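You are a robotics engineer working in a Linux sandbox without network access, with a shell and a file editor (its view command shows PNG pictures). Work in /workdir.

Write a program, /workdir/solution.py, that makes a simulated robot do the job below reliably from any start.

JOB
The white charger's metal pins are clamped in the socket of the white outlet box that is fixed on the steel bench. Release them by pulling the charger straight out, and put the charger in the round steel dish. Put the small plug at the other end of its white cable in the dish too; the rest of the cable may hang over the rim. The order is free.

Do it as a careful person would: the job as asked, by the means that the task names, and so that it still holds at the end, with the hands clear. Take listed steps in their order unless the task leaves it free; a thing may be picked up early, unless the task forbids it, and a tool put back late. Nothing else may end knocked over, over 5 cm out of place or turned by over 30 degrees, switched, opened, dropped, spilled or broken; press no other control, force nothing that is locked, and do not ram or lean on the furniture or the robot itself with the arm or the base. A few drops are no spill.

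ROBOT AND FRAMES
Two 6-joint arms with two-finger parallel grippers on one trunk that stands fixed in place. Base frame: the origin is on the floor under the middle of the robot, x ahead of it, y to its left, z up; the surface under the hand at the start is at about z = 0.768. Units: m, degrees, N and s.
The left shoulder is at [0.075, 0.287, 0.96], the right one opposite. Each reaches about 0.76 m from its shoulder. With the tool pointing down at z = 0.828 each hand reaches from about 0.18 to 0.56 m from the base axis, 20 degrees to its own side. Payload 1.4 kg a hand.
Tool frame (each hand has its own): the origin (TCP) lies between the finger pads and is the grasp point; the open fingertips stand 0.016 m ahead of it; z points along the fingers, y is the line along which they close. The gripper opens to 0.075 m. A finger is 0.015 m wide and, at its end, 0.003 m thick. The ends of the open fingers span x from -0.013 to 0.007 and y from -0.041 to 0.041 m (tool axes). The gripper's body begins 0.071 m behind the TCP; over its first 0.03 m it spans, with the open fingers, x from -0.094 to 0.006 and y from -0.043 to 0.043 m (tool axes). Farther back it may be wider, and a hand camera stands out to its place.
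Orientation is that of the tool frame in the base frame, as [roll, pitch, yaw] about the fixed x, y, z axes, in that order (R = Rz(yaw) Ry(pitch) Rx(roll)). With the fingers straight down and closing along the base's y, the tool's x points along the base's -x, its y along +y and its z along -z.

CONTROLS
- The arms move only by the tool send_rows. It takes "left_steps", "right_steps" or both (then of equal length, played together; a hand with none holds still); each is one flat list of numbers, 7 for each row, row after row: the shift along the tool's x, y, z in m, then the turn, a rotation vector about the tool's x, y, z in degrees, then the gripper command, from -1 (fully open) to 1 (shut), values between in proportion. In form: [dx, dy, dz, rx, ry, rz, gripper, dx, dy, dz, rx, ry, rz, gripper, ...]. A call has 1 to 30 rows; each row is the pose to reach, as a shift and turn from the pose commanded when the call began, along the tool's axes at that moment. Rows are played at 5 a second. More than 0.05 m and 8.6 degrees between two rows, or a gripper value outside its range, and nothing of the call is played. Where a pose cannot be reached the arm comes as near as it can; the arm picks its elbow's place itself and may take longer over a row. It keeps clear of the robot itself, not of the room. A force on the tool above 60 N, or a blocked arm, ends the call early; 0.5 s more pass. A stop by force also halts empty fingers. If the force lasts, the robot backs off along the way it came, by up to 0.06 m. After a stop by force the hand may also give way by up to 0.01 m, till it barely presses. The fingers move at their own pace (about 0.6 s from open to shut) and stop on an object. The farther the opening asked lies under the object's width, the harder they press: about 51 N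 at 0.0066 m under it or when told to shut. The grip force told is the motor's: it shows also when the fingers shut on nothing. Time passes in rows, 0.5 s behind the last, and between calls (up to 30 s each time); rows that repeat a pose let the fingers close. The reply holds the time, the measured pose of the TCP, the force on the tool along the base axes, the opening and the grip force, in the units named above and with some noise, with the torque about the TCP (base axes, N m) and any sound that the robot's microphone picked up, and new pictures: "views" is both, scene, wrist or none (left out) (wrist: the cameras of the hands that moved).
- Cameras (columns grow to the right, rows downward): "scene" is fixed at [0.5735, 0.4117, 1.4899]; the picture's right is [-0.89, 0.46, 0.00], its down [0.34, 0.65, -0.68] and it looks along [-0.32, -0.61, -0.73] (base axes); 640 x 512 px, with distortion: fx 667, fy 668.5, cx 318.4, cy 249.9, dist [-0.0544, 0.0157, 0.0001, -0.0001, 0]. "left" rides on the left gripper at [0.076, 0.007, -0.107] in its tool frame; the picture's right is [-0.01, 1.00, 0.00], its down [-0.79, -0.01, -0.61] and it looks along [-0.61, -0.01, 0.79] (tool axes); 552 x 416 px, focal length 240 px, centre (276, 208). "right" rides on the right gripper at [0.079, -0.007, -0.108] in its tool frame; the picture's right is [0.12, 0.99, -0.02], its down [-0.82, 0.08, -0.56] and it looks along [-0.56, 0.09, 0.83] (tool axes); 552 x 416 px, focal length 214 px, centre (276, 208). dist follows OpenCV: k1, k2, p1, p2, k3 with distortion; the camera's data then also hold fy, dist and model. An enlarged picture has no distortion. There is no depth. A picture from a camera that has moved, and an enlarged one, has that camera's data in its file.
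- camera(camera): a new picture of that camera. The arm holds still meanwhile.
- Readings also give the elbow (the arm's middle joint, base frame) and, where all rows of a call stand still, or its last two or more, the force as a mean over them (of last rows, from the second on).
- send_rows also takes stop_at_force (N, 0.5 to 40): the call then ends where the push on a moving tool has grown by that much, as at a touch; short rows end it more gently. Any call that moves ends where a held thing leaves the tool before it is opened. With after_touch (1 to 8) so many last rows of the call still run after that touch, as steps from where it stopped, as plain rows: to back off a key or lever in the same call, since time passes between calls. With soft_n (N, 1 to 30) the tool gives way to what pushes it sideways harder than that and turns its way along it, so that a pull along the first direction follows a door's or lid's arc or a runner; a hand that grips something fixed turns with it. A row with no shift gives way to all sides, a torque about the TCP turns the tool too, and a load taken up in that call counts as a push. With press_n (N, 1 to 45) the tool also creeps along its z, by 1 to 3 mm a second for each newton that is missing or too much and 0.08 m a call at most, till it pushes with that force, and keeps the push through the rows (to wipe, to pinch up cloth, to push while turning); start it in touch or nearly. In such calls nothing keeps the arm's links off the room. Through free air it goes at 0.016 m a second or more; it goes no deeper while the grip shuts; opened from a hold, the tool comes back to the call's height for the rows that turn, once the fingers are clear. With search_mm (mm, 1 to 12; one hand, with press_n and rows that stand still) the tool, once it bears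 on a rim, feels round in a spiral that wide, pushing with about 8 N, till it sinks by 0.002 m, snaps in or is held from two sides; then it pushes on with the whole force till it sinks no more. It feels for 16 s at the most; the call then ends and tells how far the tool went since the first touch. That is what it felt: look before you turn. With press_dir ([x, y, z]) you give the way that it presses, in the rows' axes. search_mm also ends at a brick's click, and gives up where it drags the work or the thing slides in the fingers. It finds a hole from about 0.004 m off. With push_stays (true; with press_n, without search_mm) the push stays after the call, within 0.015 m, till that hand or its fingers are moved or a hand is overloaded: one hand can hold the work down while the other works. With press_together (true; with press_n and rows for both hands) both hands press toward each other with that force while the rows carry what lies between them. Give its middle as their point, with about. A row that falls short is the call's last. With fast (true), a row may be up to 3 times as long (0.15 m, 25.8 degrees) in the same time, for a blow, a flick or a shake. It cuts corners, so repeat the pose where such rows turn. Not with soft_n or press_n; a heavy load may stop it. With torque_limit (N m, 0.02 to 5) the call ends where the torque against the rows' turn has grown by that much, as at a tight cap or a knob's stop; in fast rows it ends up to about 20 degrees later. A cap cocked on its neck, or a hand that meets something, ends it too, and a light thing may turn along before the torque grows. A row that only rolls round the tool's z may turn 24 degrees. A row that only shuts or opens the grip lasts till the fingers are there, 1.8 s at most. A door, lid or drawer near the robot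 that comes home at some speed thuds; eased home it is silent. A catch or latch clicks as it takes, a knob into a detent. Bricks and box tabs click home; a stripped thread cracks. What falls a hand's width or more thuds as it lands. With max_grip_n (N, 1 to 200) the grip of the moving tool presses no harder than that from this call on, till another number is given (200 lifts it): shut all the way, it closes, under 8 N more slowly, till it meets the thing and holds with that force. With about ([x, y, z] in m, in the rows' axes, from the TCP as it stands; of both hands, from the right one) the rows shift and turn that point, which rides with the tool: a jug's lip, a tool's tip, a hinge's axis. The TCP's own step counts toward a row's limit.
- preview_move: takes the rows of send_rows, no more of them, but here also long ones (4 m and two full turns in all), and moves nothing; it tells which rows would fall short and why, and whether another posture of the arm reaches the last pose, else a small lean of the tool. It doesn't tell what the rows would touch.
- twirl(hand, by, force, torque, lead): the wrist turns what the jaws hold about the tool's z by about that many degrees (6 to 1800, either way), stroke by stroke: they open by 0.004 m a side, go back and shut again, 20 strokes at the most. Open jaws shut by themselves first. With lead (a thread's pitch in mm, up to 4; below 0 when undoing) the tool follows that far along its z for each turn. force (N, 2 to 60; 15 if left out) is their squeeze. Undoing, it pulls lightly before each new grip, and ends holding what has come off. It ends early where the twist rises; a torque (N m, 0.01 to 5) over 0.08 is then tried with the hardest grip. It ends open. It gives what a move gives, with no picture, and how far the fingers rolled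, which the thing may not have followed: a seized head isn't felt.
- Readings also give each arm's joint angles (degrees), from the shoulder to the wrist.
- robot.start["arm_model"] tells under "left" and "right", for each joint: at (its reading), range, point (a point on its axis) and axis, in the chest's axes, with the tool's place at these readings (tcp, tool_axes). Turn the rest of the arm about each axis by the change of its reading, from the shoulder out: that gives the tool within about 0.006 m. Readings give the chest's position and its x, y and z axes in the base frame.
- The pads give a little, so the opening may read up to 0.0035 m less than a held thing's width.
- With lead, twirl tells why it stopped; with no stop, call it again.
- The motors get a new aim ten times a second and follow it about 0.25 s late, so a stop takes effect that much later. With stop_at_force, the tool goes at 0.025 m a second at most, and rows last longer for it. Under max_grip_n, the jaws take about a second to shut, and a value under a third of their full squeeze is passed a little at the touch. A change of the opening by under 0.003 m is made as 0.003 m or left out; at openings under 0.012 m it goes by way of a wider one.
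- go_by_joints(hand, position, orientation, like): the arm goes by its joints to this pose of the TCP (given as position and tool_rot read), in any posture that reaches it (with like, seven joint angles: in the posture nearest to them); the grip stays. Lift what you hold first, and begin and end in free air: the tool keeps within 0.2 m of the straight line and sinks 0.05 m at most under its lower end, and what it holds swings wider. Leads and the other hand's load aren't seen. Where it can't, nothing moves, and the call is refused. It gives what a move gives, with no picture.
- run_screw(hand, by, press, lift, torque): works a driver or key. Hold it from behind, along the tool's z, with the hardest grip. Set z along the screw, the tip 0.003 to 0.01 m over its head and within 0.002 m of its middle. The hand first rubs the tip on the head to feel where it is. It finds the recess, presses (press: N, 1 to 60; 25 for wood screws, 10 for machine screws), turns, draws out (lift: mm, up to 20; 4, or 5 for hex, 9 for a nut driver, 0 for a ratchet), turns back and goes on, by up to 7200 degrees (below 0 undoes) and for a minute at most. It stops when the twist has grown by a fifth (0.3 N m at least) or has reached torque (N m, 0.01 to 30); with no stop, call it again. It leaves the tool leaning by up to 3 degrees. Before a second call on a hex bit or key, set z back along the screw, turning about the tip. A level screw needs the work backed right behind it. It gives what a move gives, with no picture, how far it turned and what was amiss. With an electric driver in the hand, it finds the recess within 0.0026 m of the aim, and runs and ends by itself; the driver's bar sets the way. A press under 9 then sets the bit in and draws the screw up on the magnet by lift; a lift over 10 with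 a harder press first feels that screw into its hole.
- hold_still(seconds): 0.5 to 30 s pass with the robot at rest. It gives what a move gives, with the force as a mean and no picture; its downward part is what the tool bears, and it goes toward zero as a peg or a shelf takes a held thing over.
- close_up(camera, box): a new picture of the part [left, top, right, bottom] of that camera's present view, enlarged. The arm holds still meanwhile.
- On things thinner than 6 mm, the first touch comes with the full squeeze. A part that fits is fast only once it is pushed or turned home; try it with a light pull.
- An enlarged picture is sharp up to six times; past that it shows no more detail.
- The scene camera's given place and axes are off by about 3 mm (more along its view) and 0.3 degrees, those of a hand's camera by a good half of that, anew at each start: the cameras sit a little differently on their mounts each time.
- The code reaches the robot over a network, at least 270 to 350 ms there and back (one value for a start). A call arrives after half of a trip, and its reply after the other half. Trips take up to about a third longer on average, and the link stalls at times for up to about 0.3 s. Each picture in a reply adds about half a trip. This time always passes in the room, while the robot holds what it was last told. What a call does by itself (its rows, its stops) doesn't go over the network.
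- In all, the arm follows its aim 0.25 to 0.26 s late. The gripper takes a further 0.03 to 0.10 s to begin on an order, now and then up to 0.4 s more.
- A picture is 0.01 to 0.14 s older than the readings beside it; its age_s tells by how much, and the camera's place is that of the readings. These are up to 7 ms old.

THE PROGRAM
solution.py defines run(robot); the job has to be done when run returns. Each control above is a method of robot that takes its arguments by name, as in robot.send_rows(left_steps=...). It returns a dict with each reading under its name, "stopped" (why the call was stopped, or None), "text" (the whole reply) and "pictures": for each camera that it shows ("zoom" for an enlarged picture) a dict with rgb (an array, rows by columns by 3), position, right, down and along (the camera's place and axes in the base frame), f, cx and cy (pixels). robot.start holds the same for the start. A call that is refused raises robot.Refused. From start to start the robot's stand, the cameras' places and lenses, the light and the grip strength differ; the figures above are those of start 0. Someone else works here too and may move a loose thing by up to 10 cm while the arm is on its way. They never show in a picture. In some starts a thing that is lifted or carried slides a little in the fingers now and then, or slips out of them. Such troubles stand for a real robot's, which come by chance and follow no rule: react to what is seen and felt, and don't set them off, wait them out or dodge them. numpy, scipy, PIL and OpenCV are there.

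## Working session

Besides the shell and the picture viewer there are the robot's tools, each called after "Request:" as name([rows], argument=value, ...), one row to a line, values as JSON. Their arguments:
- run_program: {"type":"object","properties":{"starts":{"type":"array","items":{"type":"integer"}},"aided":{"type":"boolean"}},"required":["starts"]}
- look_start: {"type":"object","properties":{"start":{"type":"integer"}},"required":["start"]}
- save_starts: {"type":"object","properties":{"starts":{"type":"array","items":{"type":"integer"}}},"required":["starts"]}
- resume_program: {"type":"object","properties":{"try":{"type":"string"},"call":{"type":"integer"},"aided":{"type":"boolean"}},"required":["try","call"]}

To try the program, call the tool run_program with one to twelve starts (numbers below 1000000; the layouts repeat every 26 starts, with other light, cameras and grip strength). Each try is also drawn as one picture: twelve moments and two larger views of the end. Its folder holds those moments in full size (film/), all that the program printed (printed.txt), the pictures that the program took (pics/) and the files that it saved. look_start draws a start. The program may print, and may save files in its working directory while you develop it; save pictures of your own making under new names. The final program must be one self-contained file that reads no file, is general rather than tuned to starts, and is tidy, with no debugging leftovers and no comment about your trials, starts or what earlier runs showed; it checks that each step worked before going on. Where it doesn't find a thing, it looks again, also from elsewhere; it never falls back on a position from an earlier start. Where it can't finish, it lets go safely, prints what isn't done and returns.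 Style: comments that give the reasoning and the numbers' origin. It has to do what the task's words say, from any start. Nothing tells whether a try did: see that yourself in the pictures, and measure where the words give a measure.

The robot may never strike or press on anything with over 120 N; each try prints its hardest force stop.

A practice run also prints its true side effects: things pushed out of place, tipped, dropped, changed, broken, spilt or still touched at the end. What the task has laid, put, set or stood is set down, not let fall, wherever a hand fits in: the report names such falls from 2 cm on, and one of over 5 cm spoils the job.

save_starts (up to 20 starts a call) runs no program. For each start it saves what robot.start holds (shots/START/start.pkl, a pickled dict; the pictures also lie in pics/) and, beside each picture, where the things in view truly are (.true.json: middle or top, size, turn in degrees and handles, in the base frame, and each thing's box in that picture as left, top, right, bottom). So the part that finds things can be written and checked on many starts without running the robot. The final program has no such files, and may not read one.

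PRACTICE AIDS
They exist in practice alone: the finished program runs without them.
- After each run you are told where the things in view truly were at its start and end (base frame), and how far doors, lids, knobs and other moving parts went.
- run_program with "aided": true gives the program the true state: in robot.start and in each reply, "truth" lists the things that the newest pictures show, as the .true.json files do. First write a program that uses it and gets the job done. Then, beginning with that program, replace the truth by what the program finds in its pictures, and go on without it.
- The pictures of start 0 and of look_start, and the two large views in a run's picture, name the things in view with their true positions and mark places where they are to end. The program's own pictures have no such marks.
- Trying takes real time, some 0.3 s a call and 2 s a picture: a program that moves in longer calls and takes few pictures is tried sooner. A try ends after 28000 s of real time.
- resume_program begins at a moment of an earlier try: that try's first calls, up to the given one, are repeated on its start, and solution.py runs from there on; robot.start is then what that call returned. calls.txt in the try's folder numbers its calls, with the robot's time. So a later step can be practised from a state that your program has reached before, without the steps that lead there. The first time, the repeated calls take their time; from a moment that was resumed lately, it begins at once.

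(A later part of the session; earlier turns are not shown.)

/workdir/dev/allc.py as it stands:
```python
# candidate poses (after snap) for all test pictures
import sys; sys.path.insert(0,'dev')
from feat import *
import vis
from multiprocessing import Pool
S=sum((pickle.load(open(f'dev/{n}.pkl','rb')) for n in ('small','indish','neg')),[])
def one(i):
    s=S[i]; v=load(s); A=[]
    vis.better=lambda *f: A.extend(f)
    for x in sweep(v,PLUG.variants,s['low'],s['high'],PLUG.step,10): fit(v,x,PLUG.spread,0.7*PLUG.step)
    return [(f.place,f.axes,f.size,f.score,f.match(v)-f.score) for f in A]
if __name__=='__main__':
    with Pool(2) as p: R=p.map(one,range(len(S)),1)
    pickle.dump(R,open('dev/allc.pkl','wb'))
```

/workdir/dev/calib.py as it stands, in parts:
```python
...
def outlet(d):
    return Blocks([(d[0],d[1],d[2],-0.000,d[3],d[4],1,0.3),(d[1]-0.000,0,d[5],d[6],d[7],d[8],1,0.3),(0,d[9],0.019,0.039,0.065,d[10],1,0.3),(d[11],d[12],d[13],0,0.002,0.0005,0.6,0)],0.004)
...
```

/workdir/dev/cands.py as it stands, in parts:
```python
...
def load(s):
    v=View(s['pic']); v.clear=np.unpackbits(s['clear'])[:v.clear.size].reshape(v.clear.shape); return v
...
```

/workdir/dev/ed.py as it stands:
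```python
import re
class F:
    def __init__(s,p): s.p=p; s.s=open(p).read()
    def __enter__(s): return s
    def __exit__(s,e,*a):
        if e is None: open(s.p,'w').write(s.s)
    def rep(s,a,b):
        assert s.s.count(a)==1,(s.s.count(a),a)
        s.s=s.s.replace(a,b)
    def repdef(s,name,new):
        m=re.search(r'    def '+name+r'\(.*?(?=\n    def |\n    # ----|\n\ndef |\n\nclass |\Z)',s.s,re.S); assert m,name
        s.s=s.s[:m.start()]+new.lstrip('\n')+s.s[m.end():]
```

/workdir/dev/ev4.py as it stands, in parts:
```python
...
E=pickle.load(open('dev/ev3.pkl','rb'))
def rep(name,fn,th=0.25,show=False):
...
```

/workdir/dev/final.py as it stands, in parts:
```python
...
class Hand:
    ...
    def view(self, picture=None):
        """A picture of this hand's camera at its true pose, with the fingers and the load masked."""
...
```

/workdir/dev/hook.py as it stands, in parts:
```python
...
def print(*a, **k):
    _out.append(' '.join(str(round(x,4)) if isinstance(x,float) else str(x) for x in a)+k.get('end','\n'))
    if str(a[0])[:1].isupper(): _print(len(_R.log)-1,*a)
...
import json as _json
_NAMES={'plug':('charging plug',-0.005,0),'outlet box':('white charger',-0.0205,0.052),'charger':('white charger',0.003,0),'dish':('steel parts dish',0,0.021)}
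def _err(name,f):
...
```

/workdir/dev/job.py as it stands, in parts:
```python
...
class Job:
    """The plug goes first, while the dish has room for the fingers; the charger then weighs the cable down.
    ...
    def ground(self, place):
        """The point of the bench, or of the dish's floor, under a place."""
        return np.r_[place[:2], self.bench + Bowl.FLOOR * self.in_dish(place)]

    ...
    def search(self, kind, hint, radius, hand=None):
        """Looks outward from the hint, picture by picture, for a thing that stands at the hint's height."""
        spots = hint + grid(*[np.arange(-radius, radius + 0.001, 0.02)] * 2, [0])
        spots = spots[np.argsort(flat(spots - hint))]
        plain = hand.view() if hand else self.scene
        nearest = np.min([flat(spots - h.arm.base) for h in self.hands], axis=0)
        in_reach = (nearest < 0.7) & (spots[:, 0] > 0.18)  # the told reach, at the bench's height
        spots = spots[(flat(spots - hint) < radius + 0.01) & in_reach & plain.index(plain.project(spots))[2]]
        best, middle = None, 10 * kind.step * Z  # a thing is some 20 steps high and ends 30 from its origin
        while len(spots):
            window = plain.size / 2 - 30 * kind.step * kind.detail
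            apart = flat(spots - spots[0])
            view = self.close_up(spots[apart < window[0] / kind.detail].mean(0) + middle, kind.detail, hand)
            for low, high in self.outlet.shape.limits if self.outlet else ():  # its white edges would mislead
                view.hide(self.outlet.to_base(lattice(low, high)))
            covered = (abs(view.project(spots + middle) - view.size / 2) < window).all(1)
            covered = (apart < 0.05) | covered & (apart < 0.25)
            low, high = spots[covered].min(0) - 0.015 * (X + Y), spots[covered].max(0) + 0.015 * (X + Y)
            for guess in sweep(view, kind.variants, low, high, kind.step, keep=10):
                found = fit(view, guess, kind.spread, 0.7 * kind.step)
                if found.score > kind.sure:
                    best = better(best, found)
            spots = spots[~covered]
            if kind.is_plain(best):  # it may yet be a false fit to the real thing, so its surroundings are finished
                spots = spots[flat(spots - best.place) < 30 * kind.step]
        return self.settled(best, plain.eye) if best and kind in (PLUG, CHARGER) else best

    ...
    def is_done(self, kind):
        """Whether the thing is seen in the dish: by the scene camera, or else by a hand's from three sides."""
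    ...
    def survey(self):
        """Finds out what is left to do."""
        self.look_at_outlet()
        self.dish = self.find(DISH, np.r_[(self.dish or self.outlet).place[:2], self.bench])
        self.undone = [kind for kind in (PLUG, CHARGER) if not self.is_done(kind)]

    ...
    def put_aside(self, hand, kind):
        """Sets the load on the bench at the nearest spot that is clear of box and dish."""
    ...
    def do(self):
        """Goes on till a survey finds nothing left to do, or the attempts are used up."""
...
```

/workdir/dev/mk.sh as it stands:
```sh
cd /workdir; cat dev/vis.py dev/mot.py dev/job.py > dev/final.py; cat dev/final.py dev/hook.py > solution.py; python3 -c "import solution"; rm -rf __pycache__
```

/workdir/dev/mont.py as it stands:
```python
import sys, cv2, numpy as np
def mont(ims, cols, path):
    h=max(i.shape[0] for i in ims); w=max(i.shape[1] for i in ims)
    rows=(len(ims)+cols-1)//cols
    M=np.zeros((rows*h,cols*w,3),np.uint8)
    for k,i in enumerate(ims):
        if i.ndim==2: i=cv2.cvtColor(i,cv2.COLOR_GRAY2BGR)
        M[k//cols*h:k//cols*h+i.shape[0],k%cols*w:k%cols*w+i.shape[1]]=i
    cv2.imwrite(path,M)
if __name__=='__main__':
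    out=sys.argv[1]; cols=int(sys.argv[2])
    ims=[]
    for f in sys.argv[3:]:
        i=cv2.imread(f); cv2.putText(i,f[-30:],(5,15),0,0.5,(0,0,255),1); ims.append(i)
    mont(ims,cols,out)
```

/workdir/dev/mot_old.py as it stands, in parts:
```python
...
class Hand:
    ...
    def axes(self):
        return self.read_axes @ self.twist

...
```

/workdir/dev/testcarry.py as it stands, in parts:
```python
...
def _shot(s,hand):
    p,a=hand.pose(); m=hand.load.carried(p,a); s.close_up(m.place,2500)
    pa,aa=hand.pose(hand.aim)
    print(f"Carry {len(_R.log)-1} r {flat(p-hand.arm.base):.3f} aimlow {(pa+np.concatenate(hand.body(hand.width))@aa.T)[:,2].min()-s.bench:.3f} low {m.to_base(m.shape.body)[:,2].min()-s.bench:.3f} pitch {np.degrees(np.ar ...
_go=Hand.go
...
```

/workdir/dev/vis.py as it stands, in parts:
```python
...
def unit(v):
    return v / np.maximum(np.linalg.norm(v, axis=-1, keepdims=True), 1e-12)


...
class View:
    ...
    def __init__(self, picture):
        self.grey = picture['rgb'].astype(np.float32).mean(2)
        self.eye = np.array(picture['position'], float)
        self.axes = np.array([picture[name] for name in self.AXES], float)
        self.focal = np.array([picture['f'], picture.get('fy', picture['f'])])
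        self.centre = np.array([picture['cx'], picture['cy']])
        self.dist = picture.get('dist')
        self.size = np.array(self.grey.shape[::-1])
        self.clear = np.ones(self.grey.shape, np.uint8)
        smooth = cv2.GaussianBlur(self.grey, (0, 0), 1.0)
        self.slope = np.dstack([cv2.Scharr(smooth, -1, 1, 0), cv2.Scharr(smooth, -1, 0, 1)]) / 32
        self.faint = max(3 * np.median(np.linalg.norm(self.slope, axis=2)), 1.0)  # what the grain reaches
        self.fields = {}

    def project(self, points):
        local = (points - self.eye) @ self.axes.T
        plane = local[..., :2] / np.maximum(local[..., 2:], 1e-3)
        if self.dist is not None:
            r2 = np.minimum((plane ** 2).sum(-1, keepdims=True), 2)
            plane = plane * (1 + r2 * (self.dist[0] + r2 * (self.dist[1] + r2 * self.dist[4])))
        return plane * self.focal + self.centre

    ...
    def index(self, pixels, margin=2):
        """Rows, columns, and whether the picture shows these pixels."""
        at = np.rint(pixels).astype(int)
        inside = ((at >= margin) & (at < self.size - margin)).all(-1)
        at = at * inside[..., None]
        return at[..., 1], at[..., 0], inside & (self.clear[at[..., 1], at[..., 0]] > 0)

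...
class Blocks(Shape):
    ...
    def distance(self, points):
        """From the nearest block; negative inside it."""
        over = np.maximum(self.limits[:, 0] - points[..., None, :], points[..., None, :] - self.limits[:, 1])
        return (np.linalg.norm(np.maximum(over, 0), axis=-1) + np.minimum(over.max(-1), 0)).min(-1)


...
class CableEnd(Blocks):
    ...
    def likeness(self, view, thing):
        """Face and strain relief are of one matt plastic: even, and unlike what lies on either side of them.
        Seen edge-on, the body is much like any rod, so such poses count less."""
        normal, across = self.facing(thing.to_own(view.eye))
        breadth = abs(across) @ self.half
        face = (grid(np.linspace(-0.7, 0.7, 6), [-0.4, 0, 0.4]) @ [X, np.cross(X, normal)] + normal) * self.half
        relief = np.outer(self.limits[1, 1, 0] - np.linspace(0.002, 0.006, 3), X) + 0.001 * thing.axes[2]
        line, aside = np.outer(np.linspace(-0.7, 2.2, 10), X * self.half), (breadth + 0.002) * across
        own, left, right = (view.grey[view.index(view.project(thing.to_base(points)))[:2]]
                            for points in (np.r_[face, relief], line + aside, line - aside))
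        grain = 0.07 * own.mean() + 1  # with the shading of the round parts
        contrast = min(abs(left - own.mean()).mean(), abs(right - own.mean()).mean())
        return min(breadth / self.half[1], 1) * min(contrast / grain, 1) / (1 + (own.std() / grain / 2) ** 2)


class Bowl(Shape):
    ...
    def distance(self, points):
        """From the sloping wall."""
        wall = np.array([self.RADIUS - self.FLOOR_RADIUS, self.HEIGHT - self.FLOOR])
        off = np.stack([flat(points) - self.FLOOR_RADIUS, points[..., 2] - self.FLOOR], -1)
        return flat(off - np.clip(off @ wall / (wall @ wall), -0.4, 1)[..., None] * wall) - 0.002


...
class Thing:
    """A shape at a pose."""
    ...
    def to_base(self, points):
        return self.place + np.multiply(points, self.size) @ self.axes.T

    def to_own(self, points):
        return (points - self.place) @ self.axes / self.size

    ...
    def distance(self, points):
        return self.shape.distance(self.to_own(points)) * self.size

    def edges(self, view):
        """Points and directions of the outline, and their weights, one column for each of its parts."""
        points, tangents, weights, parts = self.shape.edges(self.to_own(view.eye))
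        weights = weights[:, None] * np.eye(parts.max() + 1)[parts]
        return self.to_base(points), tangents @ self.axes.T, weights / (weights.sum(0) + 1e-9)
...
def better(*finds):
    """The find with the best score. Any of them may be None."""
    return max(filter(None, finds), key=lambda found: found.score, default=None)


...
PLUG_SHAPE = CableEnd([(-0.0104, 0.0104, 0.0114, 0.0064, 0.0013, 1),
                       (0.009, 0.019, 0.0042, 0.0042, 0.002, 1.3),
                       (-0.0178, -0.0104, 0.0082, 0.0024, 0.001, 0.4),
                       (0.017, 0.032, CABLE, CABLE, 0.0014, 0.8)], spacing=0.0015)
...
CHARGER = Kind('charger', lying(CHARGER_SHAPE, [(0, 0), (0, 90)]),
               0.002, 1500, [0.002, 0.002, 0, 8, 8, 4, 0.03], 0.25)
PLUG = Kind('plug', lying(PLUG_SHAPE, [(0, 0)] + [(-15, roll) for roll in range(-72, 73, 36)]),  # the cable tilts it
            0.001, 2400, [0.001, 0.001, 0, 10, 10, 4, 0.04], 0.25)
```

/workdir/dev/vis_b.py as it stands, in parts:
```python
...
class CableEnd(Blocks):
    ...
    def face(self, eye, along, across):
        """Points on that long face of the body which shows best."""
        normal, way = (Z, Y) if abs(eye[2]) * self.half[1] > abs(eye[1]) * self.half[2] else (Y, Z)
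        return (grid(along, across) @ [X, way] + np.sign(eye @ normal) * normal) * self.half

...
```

View /workdir/dev/m0.png

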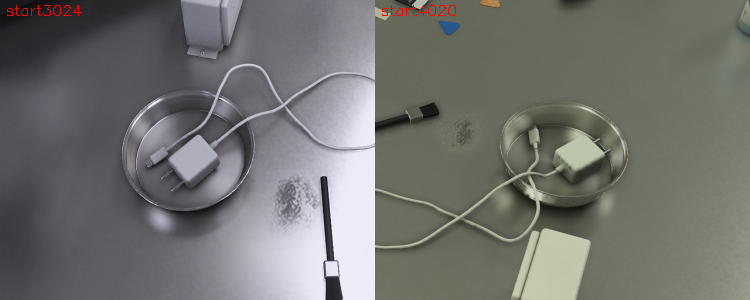

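```bash
cd /workdir && python3 -B - <<'EOF'
import sys; sys.path.insert(0,'dev')
from ev4 import *
for i in (313,124): E[i]=([],False)
# drop fits on the charger itself
for s,(C,_) in zip(S,E):
    t=s['T'].get('white charger') or (dict(centre=[0.59,0.068,0.799],yaw=107) if s['run'][:3]=='041' else None)
    if t:
        eye=np.array(s['pic']['position']); c0=np.array(t['centre'])
        C[:]=[c for c in C if c['lab'] or np.linalg.norm(np.cross(unit(c['x'][0]-eye),c0-c['x'][0]))>0.045]
rep('old',lambda c:c['old'])
def lk(c,k1,k2,k3,p=1):
    own=c['own']; m=own.mean(); grain=0.07*m+1
    contrast=min(abs(c['left']-m).mean(),abs(c['right']-m).mean())
    f=own[:18].reshape(6,3); rows=f.mean(0); rel=own[18:]
    along=np.sqrt((((f-rows)**2).sum()+((rel-rel.mean())**2).sum())/21)
    d=rel.mean()-f.mean(); d=d if d<0 else max(d-k3*(1-c['nz'])*rel.mean(),0)
    return c['b']**p*min(contrast/grain,1)/(1+(along/grain/k1)**2+(rows.std()/grain/k2)**2+(0.35*d/grain/2)**2)
for k in ((2,2,0),(2,2,1),(2,4,0),(2,4,1),(1.4,4,1),(1.4,10,1),(1,4,1),(1,10,1),(1.4,4,1,0.5),(1,10,1,0.5)):
    pos,neg=rep(str(k),lambda c:c['raw']*lk(c,*k)-c['pen'])
    print('      4020:',np.array([p[0] for p in sorted(pos,key=lambda p:p[1]) if 314<=p[1]<330]))
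EOF
```

```text
old pos 271 miss 52 false 1 | miss at 0/3/10 false 69 49 40 negs [0.29 0.25 0.24 0.22] pos q [0.11 0.18 0.41]
(2, 2, 0) pos 271 miss 53 false 1 | miss at 0/3/10 false 69 48 41 negs [0.29 0.25 0.24 0.22] pos q [0.11 0.18 0.41]
      4020: [0.17 0.15 0.14 0.13 0.15 0.1  0.12 0.1  0.13 0.09]
(2, 2, 1) pos 271 miss 47 false 3 | miss at 0/3/10 false 63 44 36 negs [0.29 0.26 0.24 0.23] pos q [0.11 0.19 0.41]
      4020: [0.3  0.21 0.19 0.19 0.22 0.1  0.27 0.1  0.28 0.2 ]
(2, 4, 0) pos 271 miss 51 false 2 | miss at 0/3/10 false 66 48 41 negs [0.29 0.26 0.24 0.22] pos q [0.13 0.19 0.41]
      4020: [0.18 0.16 0.14 0.14 0.16 0.12 0.13 0.15 0.13 0.09]
(2, 4, 1) pos 271 miss 44 false 4 | miss at 0/3/10 false 60 44 36 negs [0.29 0.27 0.25 0.24] pos q [0.13 0.21 0.42]
      4020: [0.31 0.23 0.21 0.22 0.24 0.12 0.29 0.16 0.29 0.21]
(1.4, 4, 1) pos 271 miss 51 false 2 | miss at 0/3/10 false 65 43 41 negs [0.28 0.26 0.23 0.22] pos q [0.11 0.19 0.41]
      4020: [0.29 0.19 0.17 0.18 0.21 0.1  0.24 0.15 0.24 0.17]
(1.4, 10, 1) pos 271 miss 50 false 2 | miss at 0/3/10 false 65 45 42 negs [0.28 0.26 0.24 0.23] pos q [0.11 0.19 0.41]
      4020: [0.29 0.2  0.17 0.19 0.22 0.11 0.24 0.18 0.25 0.17]
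(1, 4, 1) pos 271 miss 66 false 1 | miss at 0/3/10 false 68 52 48 negs [0.25 0.24 0.22 0.21] pos q [0.09 0.15 0.4 ]
      4020: [0.25 0.15 0.13 0.13 0.18 0.08 0.17 0.13 0.18 0.12]
(1, 10, 1) pos 271 miss 64 false 1 | miss at 0/3/10 false 67 54 51 negs [0.25 0.24 0.23 0.21] pos q [0.09 0.16 0.4 ]
      4020: [0.25 0.15 0.13 0.14 0.18 0.08 0.18 0.15 0.19 0.12]
(1.4, 4, 1, 0.5) pos 271 miss 48 false 9 | miss at 0/3/10 false 64 60 46 negs [0.29 0.28 0.27 0.25] pos q [0.13 0.19 0.41]
      4020: [0.29 0.19 0.17 0.18 0.21 0.1  0.24 0.15 0.24 0.17]
(1, 10, 1, 0.5) pos 271 miss 62 false 8 | miss at 0/3/10 false 75 67 58 negs [0.28 0.27 0.26 0.24] pos q [0.1  0.17 0.4 ]
      4020: [0.25 0.15 0.13 0.14 0.18 0.08 0.18 0.15 0.19 0.12]
```

```bash
cd /workdir && python3 -B - <<'EOF'
import sys; sys.path.insert(0,'dev')
from ev4 import *
for i in (313,124): E[i]=([],False)
def lk(c,a):
    own=c['own']; m=own.mean(); grain=0.07*m+1
    contrast=min(abs(c['left']-m).mean(),abs(c['right']-m).mean())
    f=own[:18]; rel=own[18:]
    shade=np.clip(rel.mean()-f.mean(),0,a*(1-c['nz'])*rel.mean())
    return c['b']*min(contrast/grain,1)/(1+(np.r_[f+shade,rel].std()/grain/2)**2)
for drop in (0,1):
  if drop:
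    for s,(C,_) in zip(S,E):
        t=s['T'].get('steel parts dish') or dict(centre=[0.579,0.079,0.79])
        eye=np.array(s['pic']['position']); c0=np.array(t['centre'])
        C[:]=[c for c in C if c['lab'] or np.linalg.norm(np.cross(unit(c['x'][0]-eye),c0-c['x'][0]))>0.065]
  rep('old',lambda c:c['old'])
  for a in (0.5,0.7,1):
    pos,neg=rep(str(a),lambda c:c['raw']*lk(c,a)-c['pen'])
    print('      4020:',np.array([p[0] for p in sorted(pos,key=lambda p:p[1]) if 314<=p[1]<330]))
EOF
```

```text
old pos 271 miss 52 false 3 | miss at 0/3/10 false 69 52 47 negs [0.29 0.28 0.25 0.23] pos q [0.11 0.18 0.41]
0.5 pos 271 miss 51 false 9 | miss at 0/3/10 false 76 59 45 negs [0.31 0.29 0.27 0.24] pos q [0.11 0.19 0.41]
      4020: [0.24 0.18 0.17 0.16 0.18 0.1  0.22 0.11 0.23 0.17]
0.7 pos 271 miss 46 false 9 | miss at 0/3/10 false 80 59 44 negs [0.32 0.29 0.27 0.24] pos q [0.11 0.19 0.42]
      4020: [0.26 0.19 0.18 0.18 0.2  0.1  0.25 0.11 0.26 0.19]
1 pos 271 miss 46 false 10 | miss at 0/3/10 false 81 58 45 negs [0.32 0.29 0.28 0.25] pos q [0.11 0.2  0.42]
      4020: [0.3  0.21 0.19 0.2  0.22 0.1  0.27 0.11 0.28 0.2 ]
old pos 271 miss 52 false 1 | miss at 0/3/10 false 69 49 40 negs [0.29 0.25 0.24 0.22] pos q [0.11 0.18 0.41]
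0.5 pos 271 miss 51 false 2 | miss at 0/3/10 false 67 45 36 negs [0.29 0.26 0.24 0.22] pos q [0.11 0.19 0.41]
      4020: [0.24 0.18 0.17 0.16 0.18 0.1  0.22 0.11 0.23 0.17]
0.7 pos 271 miss 46 false 2 | miss at 0/3/10 false 66 42 35 negs [0.29 0.26 0.24 0.22] pos q [0.11 0.19 0.42]
      4020: [0.26 0.19 0.18 0.18 0.2  0.1  0.25 0.11 0.26 0.19]
1 pos 271 miss 46 false 2 | miss at 0/3/10 false 63 41 35 negs [0.29 0.26 0.24 0.22] pos q [0.11 0.2  0.42]
      4020: [0.3  0.21 0.19 0.2  0.22 0.1  0.27 0.11 0.28 0.2 ]
```

```bash
cd /workdir && python3 -B - <<'EOF'
import sys; sys.path.insert(0,'dev')
from ed import F
with F('dev/vis.py') as f:
    f.rep('''        Seen edge-on, the body is much like any rod, so such poses count less."""
''','''        The light comes from above, so a face that is turned aside may be that much darker than the round relief.
        Seen edge-on, the body is much like any rod, so such poses count less."""
''')
    f.rep('''        own, left, right = (view.grey[view.index(view.project(thing.to_base(points)))[:2]]
                            for points in (np.r_[face, relief], line + aside, line - aside))
        grain = 0.07 * own.mean() + 1  # with the shading of the round parts
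        contrast = min(abs(left - own.mean()).mean(), abs(right - own.mean()).mean())
        return min(breadth / self.half[1], 1) * min(contrast / grain, 1) / (1 + (own.std() / grain / 2) ** 2)
''','''        face, relief, left, right = (view.grey[view.index(view.project(thing.to_base(points)))[:2]]
                                     for points in (face, relief, line + aside, line - aside))
        tone = np.r_[face, relief].mean()
        grain = 0.07 * tone + 1  # with the shading of the round parts
        contrast = min(abs(left - tone).mean(), abs(right - tone).mean())
        shade = np.clip(relief.mean() - face.mean(), 0, (1 - thing.axes[2] @ normal) * relief.mean())
        uneven = np.r_[face + shade, relief].std()
        return min(breadth / self.half[1], 1) * min(contrast / grain, 1) / (1 + (uneven / grain / 2) ** 2)
''')
    f.rep('''        return self.shape.distance(self.to_own(points)) * self.size
''','''        return self.shape.distance(self.to_own(points)) * self.size

    def is_in_line(self, point, eye):
        """Whether the line of sight to a point nearby meets the thing, to within half the plug's width."""
        return self.distance(point + np.outer(np.linspace(-0.05, 0.05, 51), unit(eye - point))).min() < 0.005
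''')
with F('dev/job.py') as f:
    f.rep('''                if found.score > kind.sure:
                    best = better(best, found)
''','''                mistaken = kind is PLUG and self.last_seen[CHARGER].is_in_line(found.place, view.eye)
                if found.score > kind.sure and not mistaken:  # the charger's strain relief is like the plug on edge
                    best = better(best, found)
''')
    f.rep('''        """Finds out what is left to do."""
''','''        """Finds out what is left to do. The charger is looked at first, so that no part of it passes for the plug."""
''')
    f.rep("[kind for kind in (PLUG, CHARGER) if not self.is_done(kind)]","[kind for kind in (CHARGER, PLUG) if not self.is_done(kind)][::-1]")
EOF
sh dev/mk.sh; awk 'length>120' dev/final.py
cat > dev/fault3.py <<'EOF'

# the plug is let go outside the dish while the program believes that it is inside
_done=set()
_set=Job.set_down; _deliver=Job.deliver
def _d(s,hand,kind,limit):
    if kind is PLUG and 'x' not in _done:
        _done.add('x'); s.put_aside(hand,kind)
        s.last_seen[kind].place=s.ground(s.dish.place); print('FAULT plug left on bench'); return
    return _deliver(s,hand,kind,limit)
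Job.deliver=_d
_search=Job.search
def _s(s,kind,hint,radius,hand=None):
    r=_search(s,kind,hint,radius,hand)
    if kind is PLUG and radius==0.25 and r and 'y' not in _done:
        _done.add('y'); r.score=0.26; print('FAULT stray made doubtful')
    elif kind is PLUG and s.attempts[CHARGER] and radius in (0.06,0.09): return None
    elif kind is PLUG and s.attempts[CHARGER] and radius==0.25:
        print('FAULT false stray'); return Thing(PLUG_SHAPE,s.ground(s.dish.place+0.13*s.outlet.axes[:,0])+0.003*Z,np.eye(3),1.0,0.27)
    return r
Job.search=_s
EOF
cat dev/fault3.py >> solution.py
```

```text
(no output)
```

Request:
run_program(starts=[4020,4005,4014,4018], aided=true)

```text
start 4020: the program ran to its end; ended at 593 s after 241 calls; force stops 0; side effects: none; picture: runs/043_start4020/film.png
truly, at the start (base frame, m): 
truly, at the end (base frame, m): 
43 FAULT plug left on bench
73 FAULT stray made doubtful
171 FAULT false stray
177 The plug cannot be made out in the dish, but it was let go there and shows nowhere else.
234 FAULT false stray
240 The plug cannot be made out in the dish, but it was let go there and shows nowhere else.
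cpu 166
241 END charger r 206 dz 30 tilt 90; ng plug r 200 dz -19 tilt 90;

start 4005: the program ran to its end; ended at 500 s after 212 calls; force stops 0; side effects: none; picture: runs/043_start4005/film.png
truly, at the start (base frame, m): white charger middle [0.369, 0.01, 0.811], turned 136.0 degrees; steel parts dish middle [0.5, -0.15, 0.781], turned 136.0 degrees; charging plug middle [0.567, -0.018, 0.762], turned -76.0 degrees; white charging lead middle [0.493, 0.079, 0.765]
truly, at the end (base frame, m): white charger middle [0.519, -0.158, 0.787], turned -170.0 degrees; steel parts dish middle [0.5, -0.15, 0.781], turned 136.0 degrees; charging plug middle [0.491, -0.187, 0.781], turned -158.0 degrees; spray button middle [0.561, -0.594, 0.883], slid to -0.0 (shut 0.0, open 0.005); screen cleaner bottle middle [0.561, -0.594, 0.814], turned 169.0 degrees
truly, parts that move: spray button slides from 0 (shut) to 5 (open) mm: -0 at the start, -0 to -0 on the way, -0 at the end
44 FAULT plug left on bench
80 FAULT stray made doubtful
205 FAULT false stray
211 The plug cannot be made out in the dish, but it was let go there and shows nowhere else.
cpu 191
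212 END charger r 21 dz 6 tilt 90; ng plug r 38 dz 0 tilt 80;

start 4014: the program ran to its end; ended at 446 s after 193 calls; force stops 0; side effects: none; picture: runs/043_start4014/film.png
truly, at the start (base frame, m): white charger middle [0.476, 0.419, 0.822], turned 97.0 degrees; steel parts dish middle [0.476, 0.212, 0.793], turned 97.0 degrees; charging plug middle [0.54, 0.296, 0.774], turned -110.0 degrees; spray button middle [0.238, -0.173, 0.894], slid to -0.0 (shut 0.0, open 0.005); screen cleaner bottle middle [0.238, -0.173, 0.825], turned 48.0 degrees; magnifying glass middle [0.591, -0.109, 0.78], turned -153.0 degrees; microfibre cloth middle [0.65, -0.482, 0.773], its own corners [[0.833, -0.631, 0.774], [0.799, -0.309, 0.775], [0.477, -0.338, 0.773], [0.512, -0.659, 0.776]], 100% lying open; blue phone back cover middle [0.716, -0.175, 0.774], turned 136.0 degrees; broken orange pick middle [0.653, -0.001, 0.771], turned 63.0 degrees; white charging lead middle [0.592, 0.445, 0.776]
truly, at the end (base frame, m): white charger middle [0.48, 0.201, 0.798], turned 167.0 degrees; steel parts dish middle [0.476, 0.212, 0.793], turned 97.0 degrees; charging plug middle [0.447, 0.187, 0.79], turned -169.0 degrees; spray button middle [0.238, -0.173, 0.894], slid to -0.0 (shut 0.0, open 0.005); screen cleaner bottle middle [0.238, -0.173, 0.825], turned 48.0 degrees; white charging lead middle [0.555, 0.335, 0.788]
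truly, parts that move: spray button slides from 0 (shut) to 5 (open) mm: -0 at the start, -0 to -0 on the way, -0 at the end
62 FAULT plug left on bench
89 FAULT stray made doubtful
186 FAULT false stray
192 The plug cannot be made out in the dish, but it was let go there and shows nowhere else.
cpu 141
193 END charger r 12 dz 5 tilt 90; ng plug r 38 dz -3 tilt 80;

start 4018: the program ran to its end; ended at 447 s after 185 calls; force stops 0; side effects: none; picture: runs/043_start4018/film.png
truly, at the start (base frame, m): white charger middle [0.41, -0.114, 0.827], turned -140.0 degrees; steel parts dish middle [0.581, 0.001, 0.796], turned -140.0 degrees; charging plug middle [0.442, 0.075, 0.779], turned -3.0 degrees; white charging lead middle [0.317, 0.007, 0.781]; black pry stick middle [0.41, 0.26, 0.778], turned -153.0 degrees; small dust brush middle [0.499, 0.13, 0.779], turned 86.0 degrees; blue opening pick middle [0.495, 0.247, 0.776], turned -122.0 degrees
truly, at the end (base frame, m): white charger middle [0.577, -0.018, 0.808], turned -137.0 degrees; steel parts dish middle [0.581, 0.001, 0.796], turned -140.0 degrees; charging plug middle [0.603, 0.022, 0.793], turned -17.0 degrees; green phone middle [0.427, 0.435, 0.782], turned 128.0 degrees; table mat middle [0.376, 0.544, 0.776], turned -140.0 degrees; black pry stick middle [0.41, 0.26, 0.778], turned -153.0 degrees; white sim card middle [0.547, 0.367, 0.776], turned -74.0 degrees; blue opening pick middle [0.495, 0.247, 0.776], turned -122.0 degrees; yellow sim card middle [0.577, 0.372, 0.776], turned -155.0 degrees; black glasses middle [0.562, 0.624, 0.796], turned -96.0 degrees; black glasses left arm middle [0.566, 0.619, 0.784], turned to -0.0 degrees (shut 0.0, open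 84.0); new phone battery middle [0.612, 0.352, 0.778], turned -104.0 degrees; small dust brush middle [0.499, 0.13, 0.779], turned 86.0 degrees
truly, parts that move: black glasses left arm turns from 0 (shut) to 84 (open) degrees: -0 at the start, -0 to -0 on the way, -0 at the end
44 FAULT plug left on bench
75 FAULT stray made doubtful
178 FAULT false stray
184 The plug cannot be made out in the dish, but it was let go there and shows nowhere else.
cpu 129
185 END charger r 19 dz 12 tilt 75; ng plug r 30 dz -3 tilt 90;
```

```bash
cd /workdir && python3 -B - <<'EOF'
import pickle,cv2,sys
sys.path.insert(0,'dev')
from mont import mont
L=pickle.load(open('runs/043_start4020/log.pkl','rb'))
print([(i,t['centre']) for i,(_,_,r) in enumerate(L) for t in r.get('truth',[]) if t['name']=='charging plug'][-2:])
mont([L[-2][2]['pictures']['zoom']['rgb'][100:420,120:520,::-1]],1,'dev/m0.png')
EOF
cp dev/final.py solution.py; cp dev/final.py dev/sol_044.py; md5sum solution.py; tail -16 solution.py
```

```text
[(11, [0.373, 0.106, 0.773]), (12, [0.373, 0.106, 0.773])]
9d44af02ffbc27da54aa120443b4bab5  solution.py
                print(f'With the {kind.name}: {trouble}.')
                self.let_go(kind)


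def run(robot):
    job = Job(robot)
    for _ in range(3):
        try:
            job.do()
            break
        except Trouble as trouble:
            print(f'While looking round: {trouble}.')
    with suppress(Trouble):
        job.park(job.dish.place if job.dish else MIDDLE)
    for kind in job.undone:
        print(f'Not done: the {kind.name} was not seen to lie in the dish.')Traceback (most recent call last):
  File "<stdin>", line 6, in <module>
KeyError: 'zoom'
```

View /workdir/dev/m0.png

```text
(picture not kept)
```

```bash
cd /workdir && python3 -B - <<'EOF'
import pickle,cv2
L=pickle.load(open('runs/043_start4020/log.pkl','rb'))
cv2.imwrite('dev/m0.png',cv2.resize(L[-1][2]['pictures']['scene']['rgb'][120:300,270:500,::-1],None,fx=2.5,fy=2.5,interpolation=cv2.INTER_CUBIC))
EOF
```

```text
(no output)
```

View /workdir/dev/m0.png

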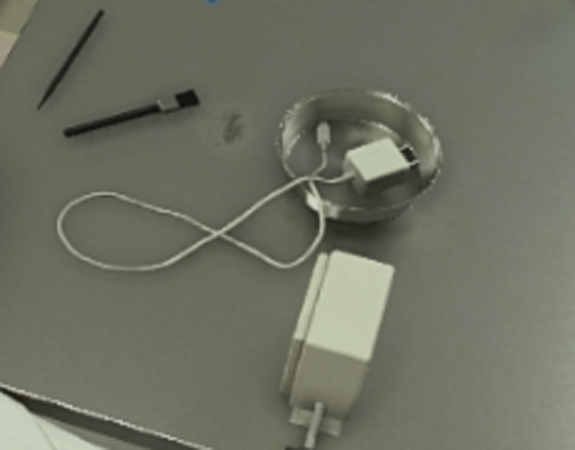

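Request:
run_program(starts=[5018,5019,5020,5021,5022,5023,5024,5025,5026,5027,5028,5029])

```text
start 5018: the program ran to its end; ended at 188 s after 98 calls; force stops 0; side effects: none; picture: runs/044_start5018/film.png
truly, at the start (base frame, m): white charger middle [0.353, 0.009, 0.82], turned 133.0 degrees; steel parts dish middle [0.476, -0.157, 0.788], turned 133.0 degrees; charging plug middle [0.511, 0.012, 0.771], turned -126.0 degrees; white charging lead middle [0.462, 0.132, 0.774]
truly, at the end (base frame, m): white charger middle [0.48, -0.166, 0.794], turned -179.0 degrees; steel parts dish middle [0.476, -0.157, 0.788], turned 134.0 degrees; charging plug middle [0.45, -0.196, 0.788], turned -171.0 degrees; spray button middle [0.567, -0.508, 0.892], slid to -0.0 (shut 0.0, open 0.005); screen cleaner bottle middle [0.567, -0.508, 0.823], turned 117.0 degrees
truly, parts that move: spray button slides from 0 (shut) to 5 (open) mm: -0 at the start, -0 to -0 on the way, -0 at the end

start 5019: the program ran to its end; ended at 175 s after 92 calls; force stops 0; side effects: none; picture: runs/044_start5019/film.png
truly, at the start (base frame, m): white charger middle [0.369, 0.01, 0.811], turned 136.0 degrees; steel parts dish middle [0.5, -0.149, 0.781], turned 136.0 degrees; charging plug middle [0.567, -0.017, 0.762], turned -76.0 degrees; white charging lead middle [0.493, 0.079, 0.765]; small dust brush middle [0.639, -0.054, 0.763], turned -48.0 degrees
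truly, at the end (base frame, m): white charger middle [0.48, -0.162, 0.788], turned -173.0 degrees; steel parts dish middle [0.5, -0.15, 0.781], turned 136.0 degrees; charging plug middle [0.536, -0.162, 0.779], turned -136.0 degrees; spray button middle [0.561, -0.593, 0.883], slid to -0.0 (shut 0.0, open 0.005); screen cleaner bottle middle [0.561, -0.593, 0.814], turned 169.0 degrees
truly, parts that move: spray button slides from 0 (shut) to 5 (open) mm: -0 at the start, -0 to -0 on the way, -0 at the end

start 5020: the program ran to its end; ended at 170 s after 91 calls; force stops 0; side effects: none; picture: runs/044_start5020/film.png
truly, at the start (base frame, m): white charger middle [0.33, -0.009, 0.811], turned 136.0 degrees; steel parts dish middle [0.462, -0.167, 0.778], turned 136.0 degrees; charging plug middle [0.502, -0.005, 0.762], turned -88.0 degrees; white charging lead middle [0.438, 0.063, 0.765]
truly, at the end (base frame, m): white charger middle [0.44, -0.176, 0.787], turned 179.0 degrees; steel parts dish middle [0.462, -0.167, 0.778], turned 137.0 degrees; charging plug middle [0.491, -0.177, 0.778], turned -149.0 degrees; spray button middle [0.531, -0.536, 0.882], slid to -0.0 (shut 0.0, open 0.005); screen cleaner bottle middle [0.531, -0.536, 0.814], turned 155.0 degrees
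truly, parts that move: spray button slides from 0 (shut) to 5 (open) mm: -0 at the start, -0 to -0 on the way, -0 at the end

start 5021: the program ran to its end; ended at 190 s after 95 calls; force stops 0; side effects: none; picture: runs/044_start5021/film.png
truly, at the start (base frame, m): white charger middle [0.391, -0.016, 0.812], turned 133.0 degrees; steel parts dish middle [0.514, -0.181, 0.781], turned 133.0 degrees; charging plug middle [0.494, -0.028, 0.764], turned -179.0 degrees; white charging lead middle [0.511, 0.076, 0.767]
truly, at the end (base frame, m): white charger middle [0.517, -0.19, 0.791], turned -151.0 degrees; steel parts dish middle [0.514, -0.181, 0.781], turned 133.0 degrees; charging plug middle [0.494, -0.21, 0.779], turned -179.0 degrees

start 5022: the program ran to its end; ended at 167 s after 90 calls; force stops 0; side effects: none; picture: runs/044_start5022/film.png
truly, at the start (base frame, m): white charger middle [0.325, -0.009, 0.814], turned 140.0 degrees; steel parts dish middle [0.466, -0.16, 0.782], turned 140.0 degrees; charging plug middle [0.535, 0.001, 0.766], turned -116.0 degrees; white charging lead middle [0.447, 0.082, 0.768]; small dust brush middle [0.642, -0.045, 0.766], turned -51.0 degrees
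truly, at the end (base frame, m): white charger middle [0.461, -0.167, 0.79], turned 166.0 degrees; steel parts dish middle [0.466, -0.16, 0.782], turned 140.0 degrees; charging plug middle [0.503, -0.179, 0.782], turned -158.0 degrees; screen cleaner bottle middle [0.6, -0.518, 0.817], turned 166.0 degrees
truly, parts that move: spray button slides from 0 (shut) to 5 (open) mm: -0 at the start, -0 to -0 on the way, -0 at the end

start 5023: the program ran to its end; ended at 195 s after 93 calls; force stops 0; side effects: none; picture: runs/044_start5023/film.png
truly, at the start (base frame, m): white charger middle [0.351, 0.035, 0.813], turned 141.0 degrees; steel parts dish middle [0.495, -0.112, 0.782], turned 141.0 degrees; charging plug middle [0.514, 0.015, 0.765], turned -180.0 degrees; white charging lead middle [0.437, 0.158, 0.767]; small dust brush middle [0.647, 0.068, 0.765], turned 9.0 degrees
truly, at the end (base frame, m): white charger middle [0.5, -0.12, 0.789], turned -161.0 degrees; steel parts dish middle [0.495, -0.112, 0.782], turned 141.0 degrees; charging plug middle [0.462, -0.136, 0.78], turned 165.0 degrees; spray button middle [0.617, -0.565, 0.885], slid to -0.0 (shut 0.0, open 0.005); screen cleaner bottle middle [0.617, -0.565, 0.816], turned 96.0 degrees
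truly, parts that move: spray button slides from 0 (shut) to 5 (open) mm: -0 at the start, -0 to -0 on the way, -0 at the end

start 5024: the program ran to its end; ended at 186 s after 91 calls; force stops 0; side effects: none; picture: runs/044_start5024/film.png
truly, at the start (base frame, m): white charger middle [0.451, 0.439, 0.828], turned 128.0 degrees; steel parts dish middle [0.559, 0.263, 0.798], turned 128.0 degrees; charging plug middle [0.623, 0.433, 0.779], turned -178.0 degrees; spray button middle [0.563, -0.169, 0.9], slid to -0.0 (shut 0.0, open 0.005); screen cleaner bottle middle [0.563, -0.169, 0.831], turned 139.0 degrees; white charging lead middle [0.597, 0.53, 0.782]
truly, at the end (base frame, m): white charger middle [0.543, 0.251, 0.804], turned 180.0 degrees; steel parts dish middle [0.559, 0.259, 0.798], turned 128.0 degrees; charging plug middle [0.58, 0.23, 0.796], turned 174.0 degrees; white charging lead middle [0.589, 0.395, 0.793]; spray button middle [0.563, -0.169, 0.9], slid to -0.0 (shut 0.0, open 0.005); screen cleaner bottle middle [0.563, -0.169, 0.831], turned 139.0 degrees
truly, parts that move: spray button slides from 0 (shut) to 5 (open) mm: -0 at the start, -0 to -0 on the way, -0 at the end

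start 5025: the program ran to its end; ended at 187 s after 91 calls; force stops 0; side effects: none; picture: runs/044_start5025/film.png
truly, at the start (base frame, m): white charger middle [0.32, -0.051, 0.818], turned 133.0 degrees; steel parts dish middle [0.443, -0.217, 0.786], turned 133.0 degrees; charging plug middle [0.497, -0.018, 0.769], turned -110.0 degrees; white charging lead middle [0.418, 0.049, 0.771]; small dust brush middle [0.592, -0.15, 0.77], turned -26.0 degrees; spray button middle [0.506, -0.582, 0.889], slid to -0.0 (shut 0.0, open 0.005); screen cleaner bottle middle [0.506, -0.582, 0.821], turned 120.0 degrees; blue opening pick middle [0.698, -0.232, 0.766], turned 129.0 degrees
truly, at the end (base frame, m): white charger middle [0.463, -0.224, 0.793], turned -170.0 degrees; steel parts dish middle [0.443, -0.217, 0.786], turned 133.0 degrees; charging plug middle [0.433, -0.248, 0.785], turned -164.0 degrees; screen cleaner bottle middle [0.506, -0.582, 0.821], turned 120.0 degrees
truly, parts that move: spray button slides from 0 (shut) to 5 (open) mm: -0 at the start, -0 to -0 on the way, -0 at the end

start 5026: the program ran to its end; ended at 166 s after 87 calls; force stops 0; side effects: none; picture: runs/044_start5026/film.png
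truly, at the start (base frame, m): white charger middle [0.339, -0.028, 0.816], turned 136.0 degrees; steel parts dish middle [0.471, -0.187, 0.786], turned 136.0 degrees; charging plug middle [0.519, -0.078, 0.767], turned -140.0 degrees; white charging lead middle [0.48, 0.053, 0.77]
truly, at the end (base frame, m): white charger middle [0.475, -0.193, 0.792], turned -149.0 degrees; steel parts dish middle [0.474, -0.188, 0.786], turned 137.0 degrees; charging plug middle [0.444, -0.216, 0.783], turned -178.0 degrees; spray button middle [0.563, -0.657, 0.888], slid to -0.0 (shut 0.0, open 0.005); screen cleaner bottle middle [0.563, -0.657, 0.819], turned 99.0 degrees
truly, parts that move: spray button slides from 0 (shut) to 5 (open) mm: -0 at the start, -0 to -0 on the way, -0 at the end

start 5027: the program ran to its end; ended at 165 s after 90 calls; force stops 0; side effects: none; picture: runs/044_start5027/film.png
truly, at the start (base frame, m): white charger middle [0.351, 0.031, 0.814], turned 138.0 degrees; steel parts dish middle [0.486, -0.125, 0.782], turned 138.0 degrees; charging plug middle [0.495, -0.005, 0.765], turned -91.0 degrees; white charging lead middle [0.435, 0.126, 0.768]; small dust brush middle [0.63, -0.026, 0.766], turned -98.0 degrees
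truly, at the end (base frame, m): white charger middle [0.47, -0.135, 0.789], turned -170.0 degrees; steel parts dish middle [0.486, -0.125, 0.782], turned 138.0 degrees; charging plug middle [0.525, -0.125, 0.779], turned -132.0 degrees; screen cleaner bottle middle [0.604, -0.561, 0.817], turned 111.0 degrees
truly, parts that move: spray button slides from 0 (shut) to 5 (open) mm: -0 at the start, -0 to -0 on the way, -0 at the end

start 5028: the program ran to its end; ended at 179 s after 91 calls; force stops 0; side effects: none; picture: runs/044_start5028/film.png
truly, at the start (base frame, m): white charger middle [0.476, 0.419, 0.822], turned 97.0 degrees; steel parts dish middle [0.476, 0.212, 0.793], turned 97.0 degrees; charging plug middle [0.54, 0.296, 0.774], turned -109.0 degrees; spray button middle [0.238, -0.173, 0.894], slid to -0.0 (shut 0.0, open 0.005); screen cleaner bottle middle [0.238, -0.173, 0.825], turned 48.0 degrees; magnifying glass middle [0.591, -0.109, 0.78], turned -153.0 degrees; microfibre cloth middle [0.65, -0.482, 0.773], its own corners [[0.833, -0.631, 0.774], [0.799, -0.309, 0.775], [0.477, -0.338, 0.773], [0.512, -0.659, 0.776]], 100% lying open; blue phone back cover middle [0.716, -0.175, 0.774], turned 136.0 degrees; broken orange pick middle [0.653, -0.001, 0.771], turned 63.0 degrees; new phone battery middle [0.736, -0.052, 0.772], turned 105.0 degrees
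truly, at the end (base frame, m): white charger middle [0.495, 0.211, 0.799], turned -168.0 degrees; steel parts dish middle [0.476, 0.212, 0.793], turned 97.0 degrees; charging plug middle [0.46, 0.18, 0.79], turned -152.0 degrees; spray button middle [0.238, -0.173, 0.894], slid to -0.0 (shut 0.0, open 0.005); screen cleaner bottle middle [0.238, -0.173, 0.825], turned 48.0 degrees; white charging lead middle [0.542, 0.34, 0.787]
truly, parts that move: spray button slides from 0 (shut) to 5 (open) mm: -0 at the start, -0 to -0 on the way, -0 at the end

start 5029: the program ran to its end; ended at 192 s after 98 calls; force stops 0; side effects: none; picture: runs/044_start5029/film.png
truly, at the start (base frame, m): white charger middle [0.317, -0.057, 0.819], turned 131.0 degrees; steel parts dish middle [0.433, -0.228, 0.786], turned 131.0 degrees; charging plug middle [0.41, -0.06, 0.77], turned 171.0 degrees; white charging lead middle [0.448, 0.026, 0.773]; small dust brush middle [0.642, -0.175, 0.771], turned -64.0 degrees
truly, at the end (base frame, m): white charger middle [0.439, -0.231, 0.794], turned 178.0 degrees; steel parts dish middle [0.433, -0.228, 0.786], turned 131.0 degrees; charging plug middle [0.411, -0.253, 0.785], turned 168.0 degrees; spray button middle [0.45, -0.651, 0.89], slid to -0.0 (shut 0.0, open 0.005); screen cleaner bottle middle [0.45, -0.651, 0.822], turned -170.0 degrees; white charging lead middle [0.453, -0.096, 0.781]
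truly, parts that move: spray button slides from 0 (shut) to 5 (open) mm: -0 at the start, -0 to -0 on the way, -0 at the end
```

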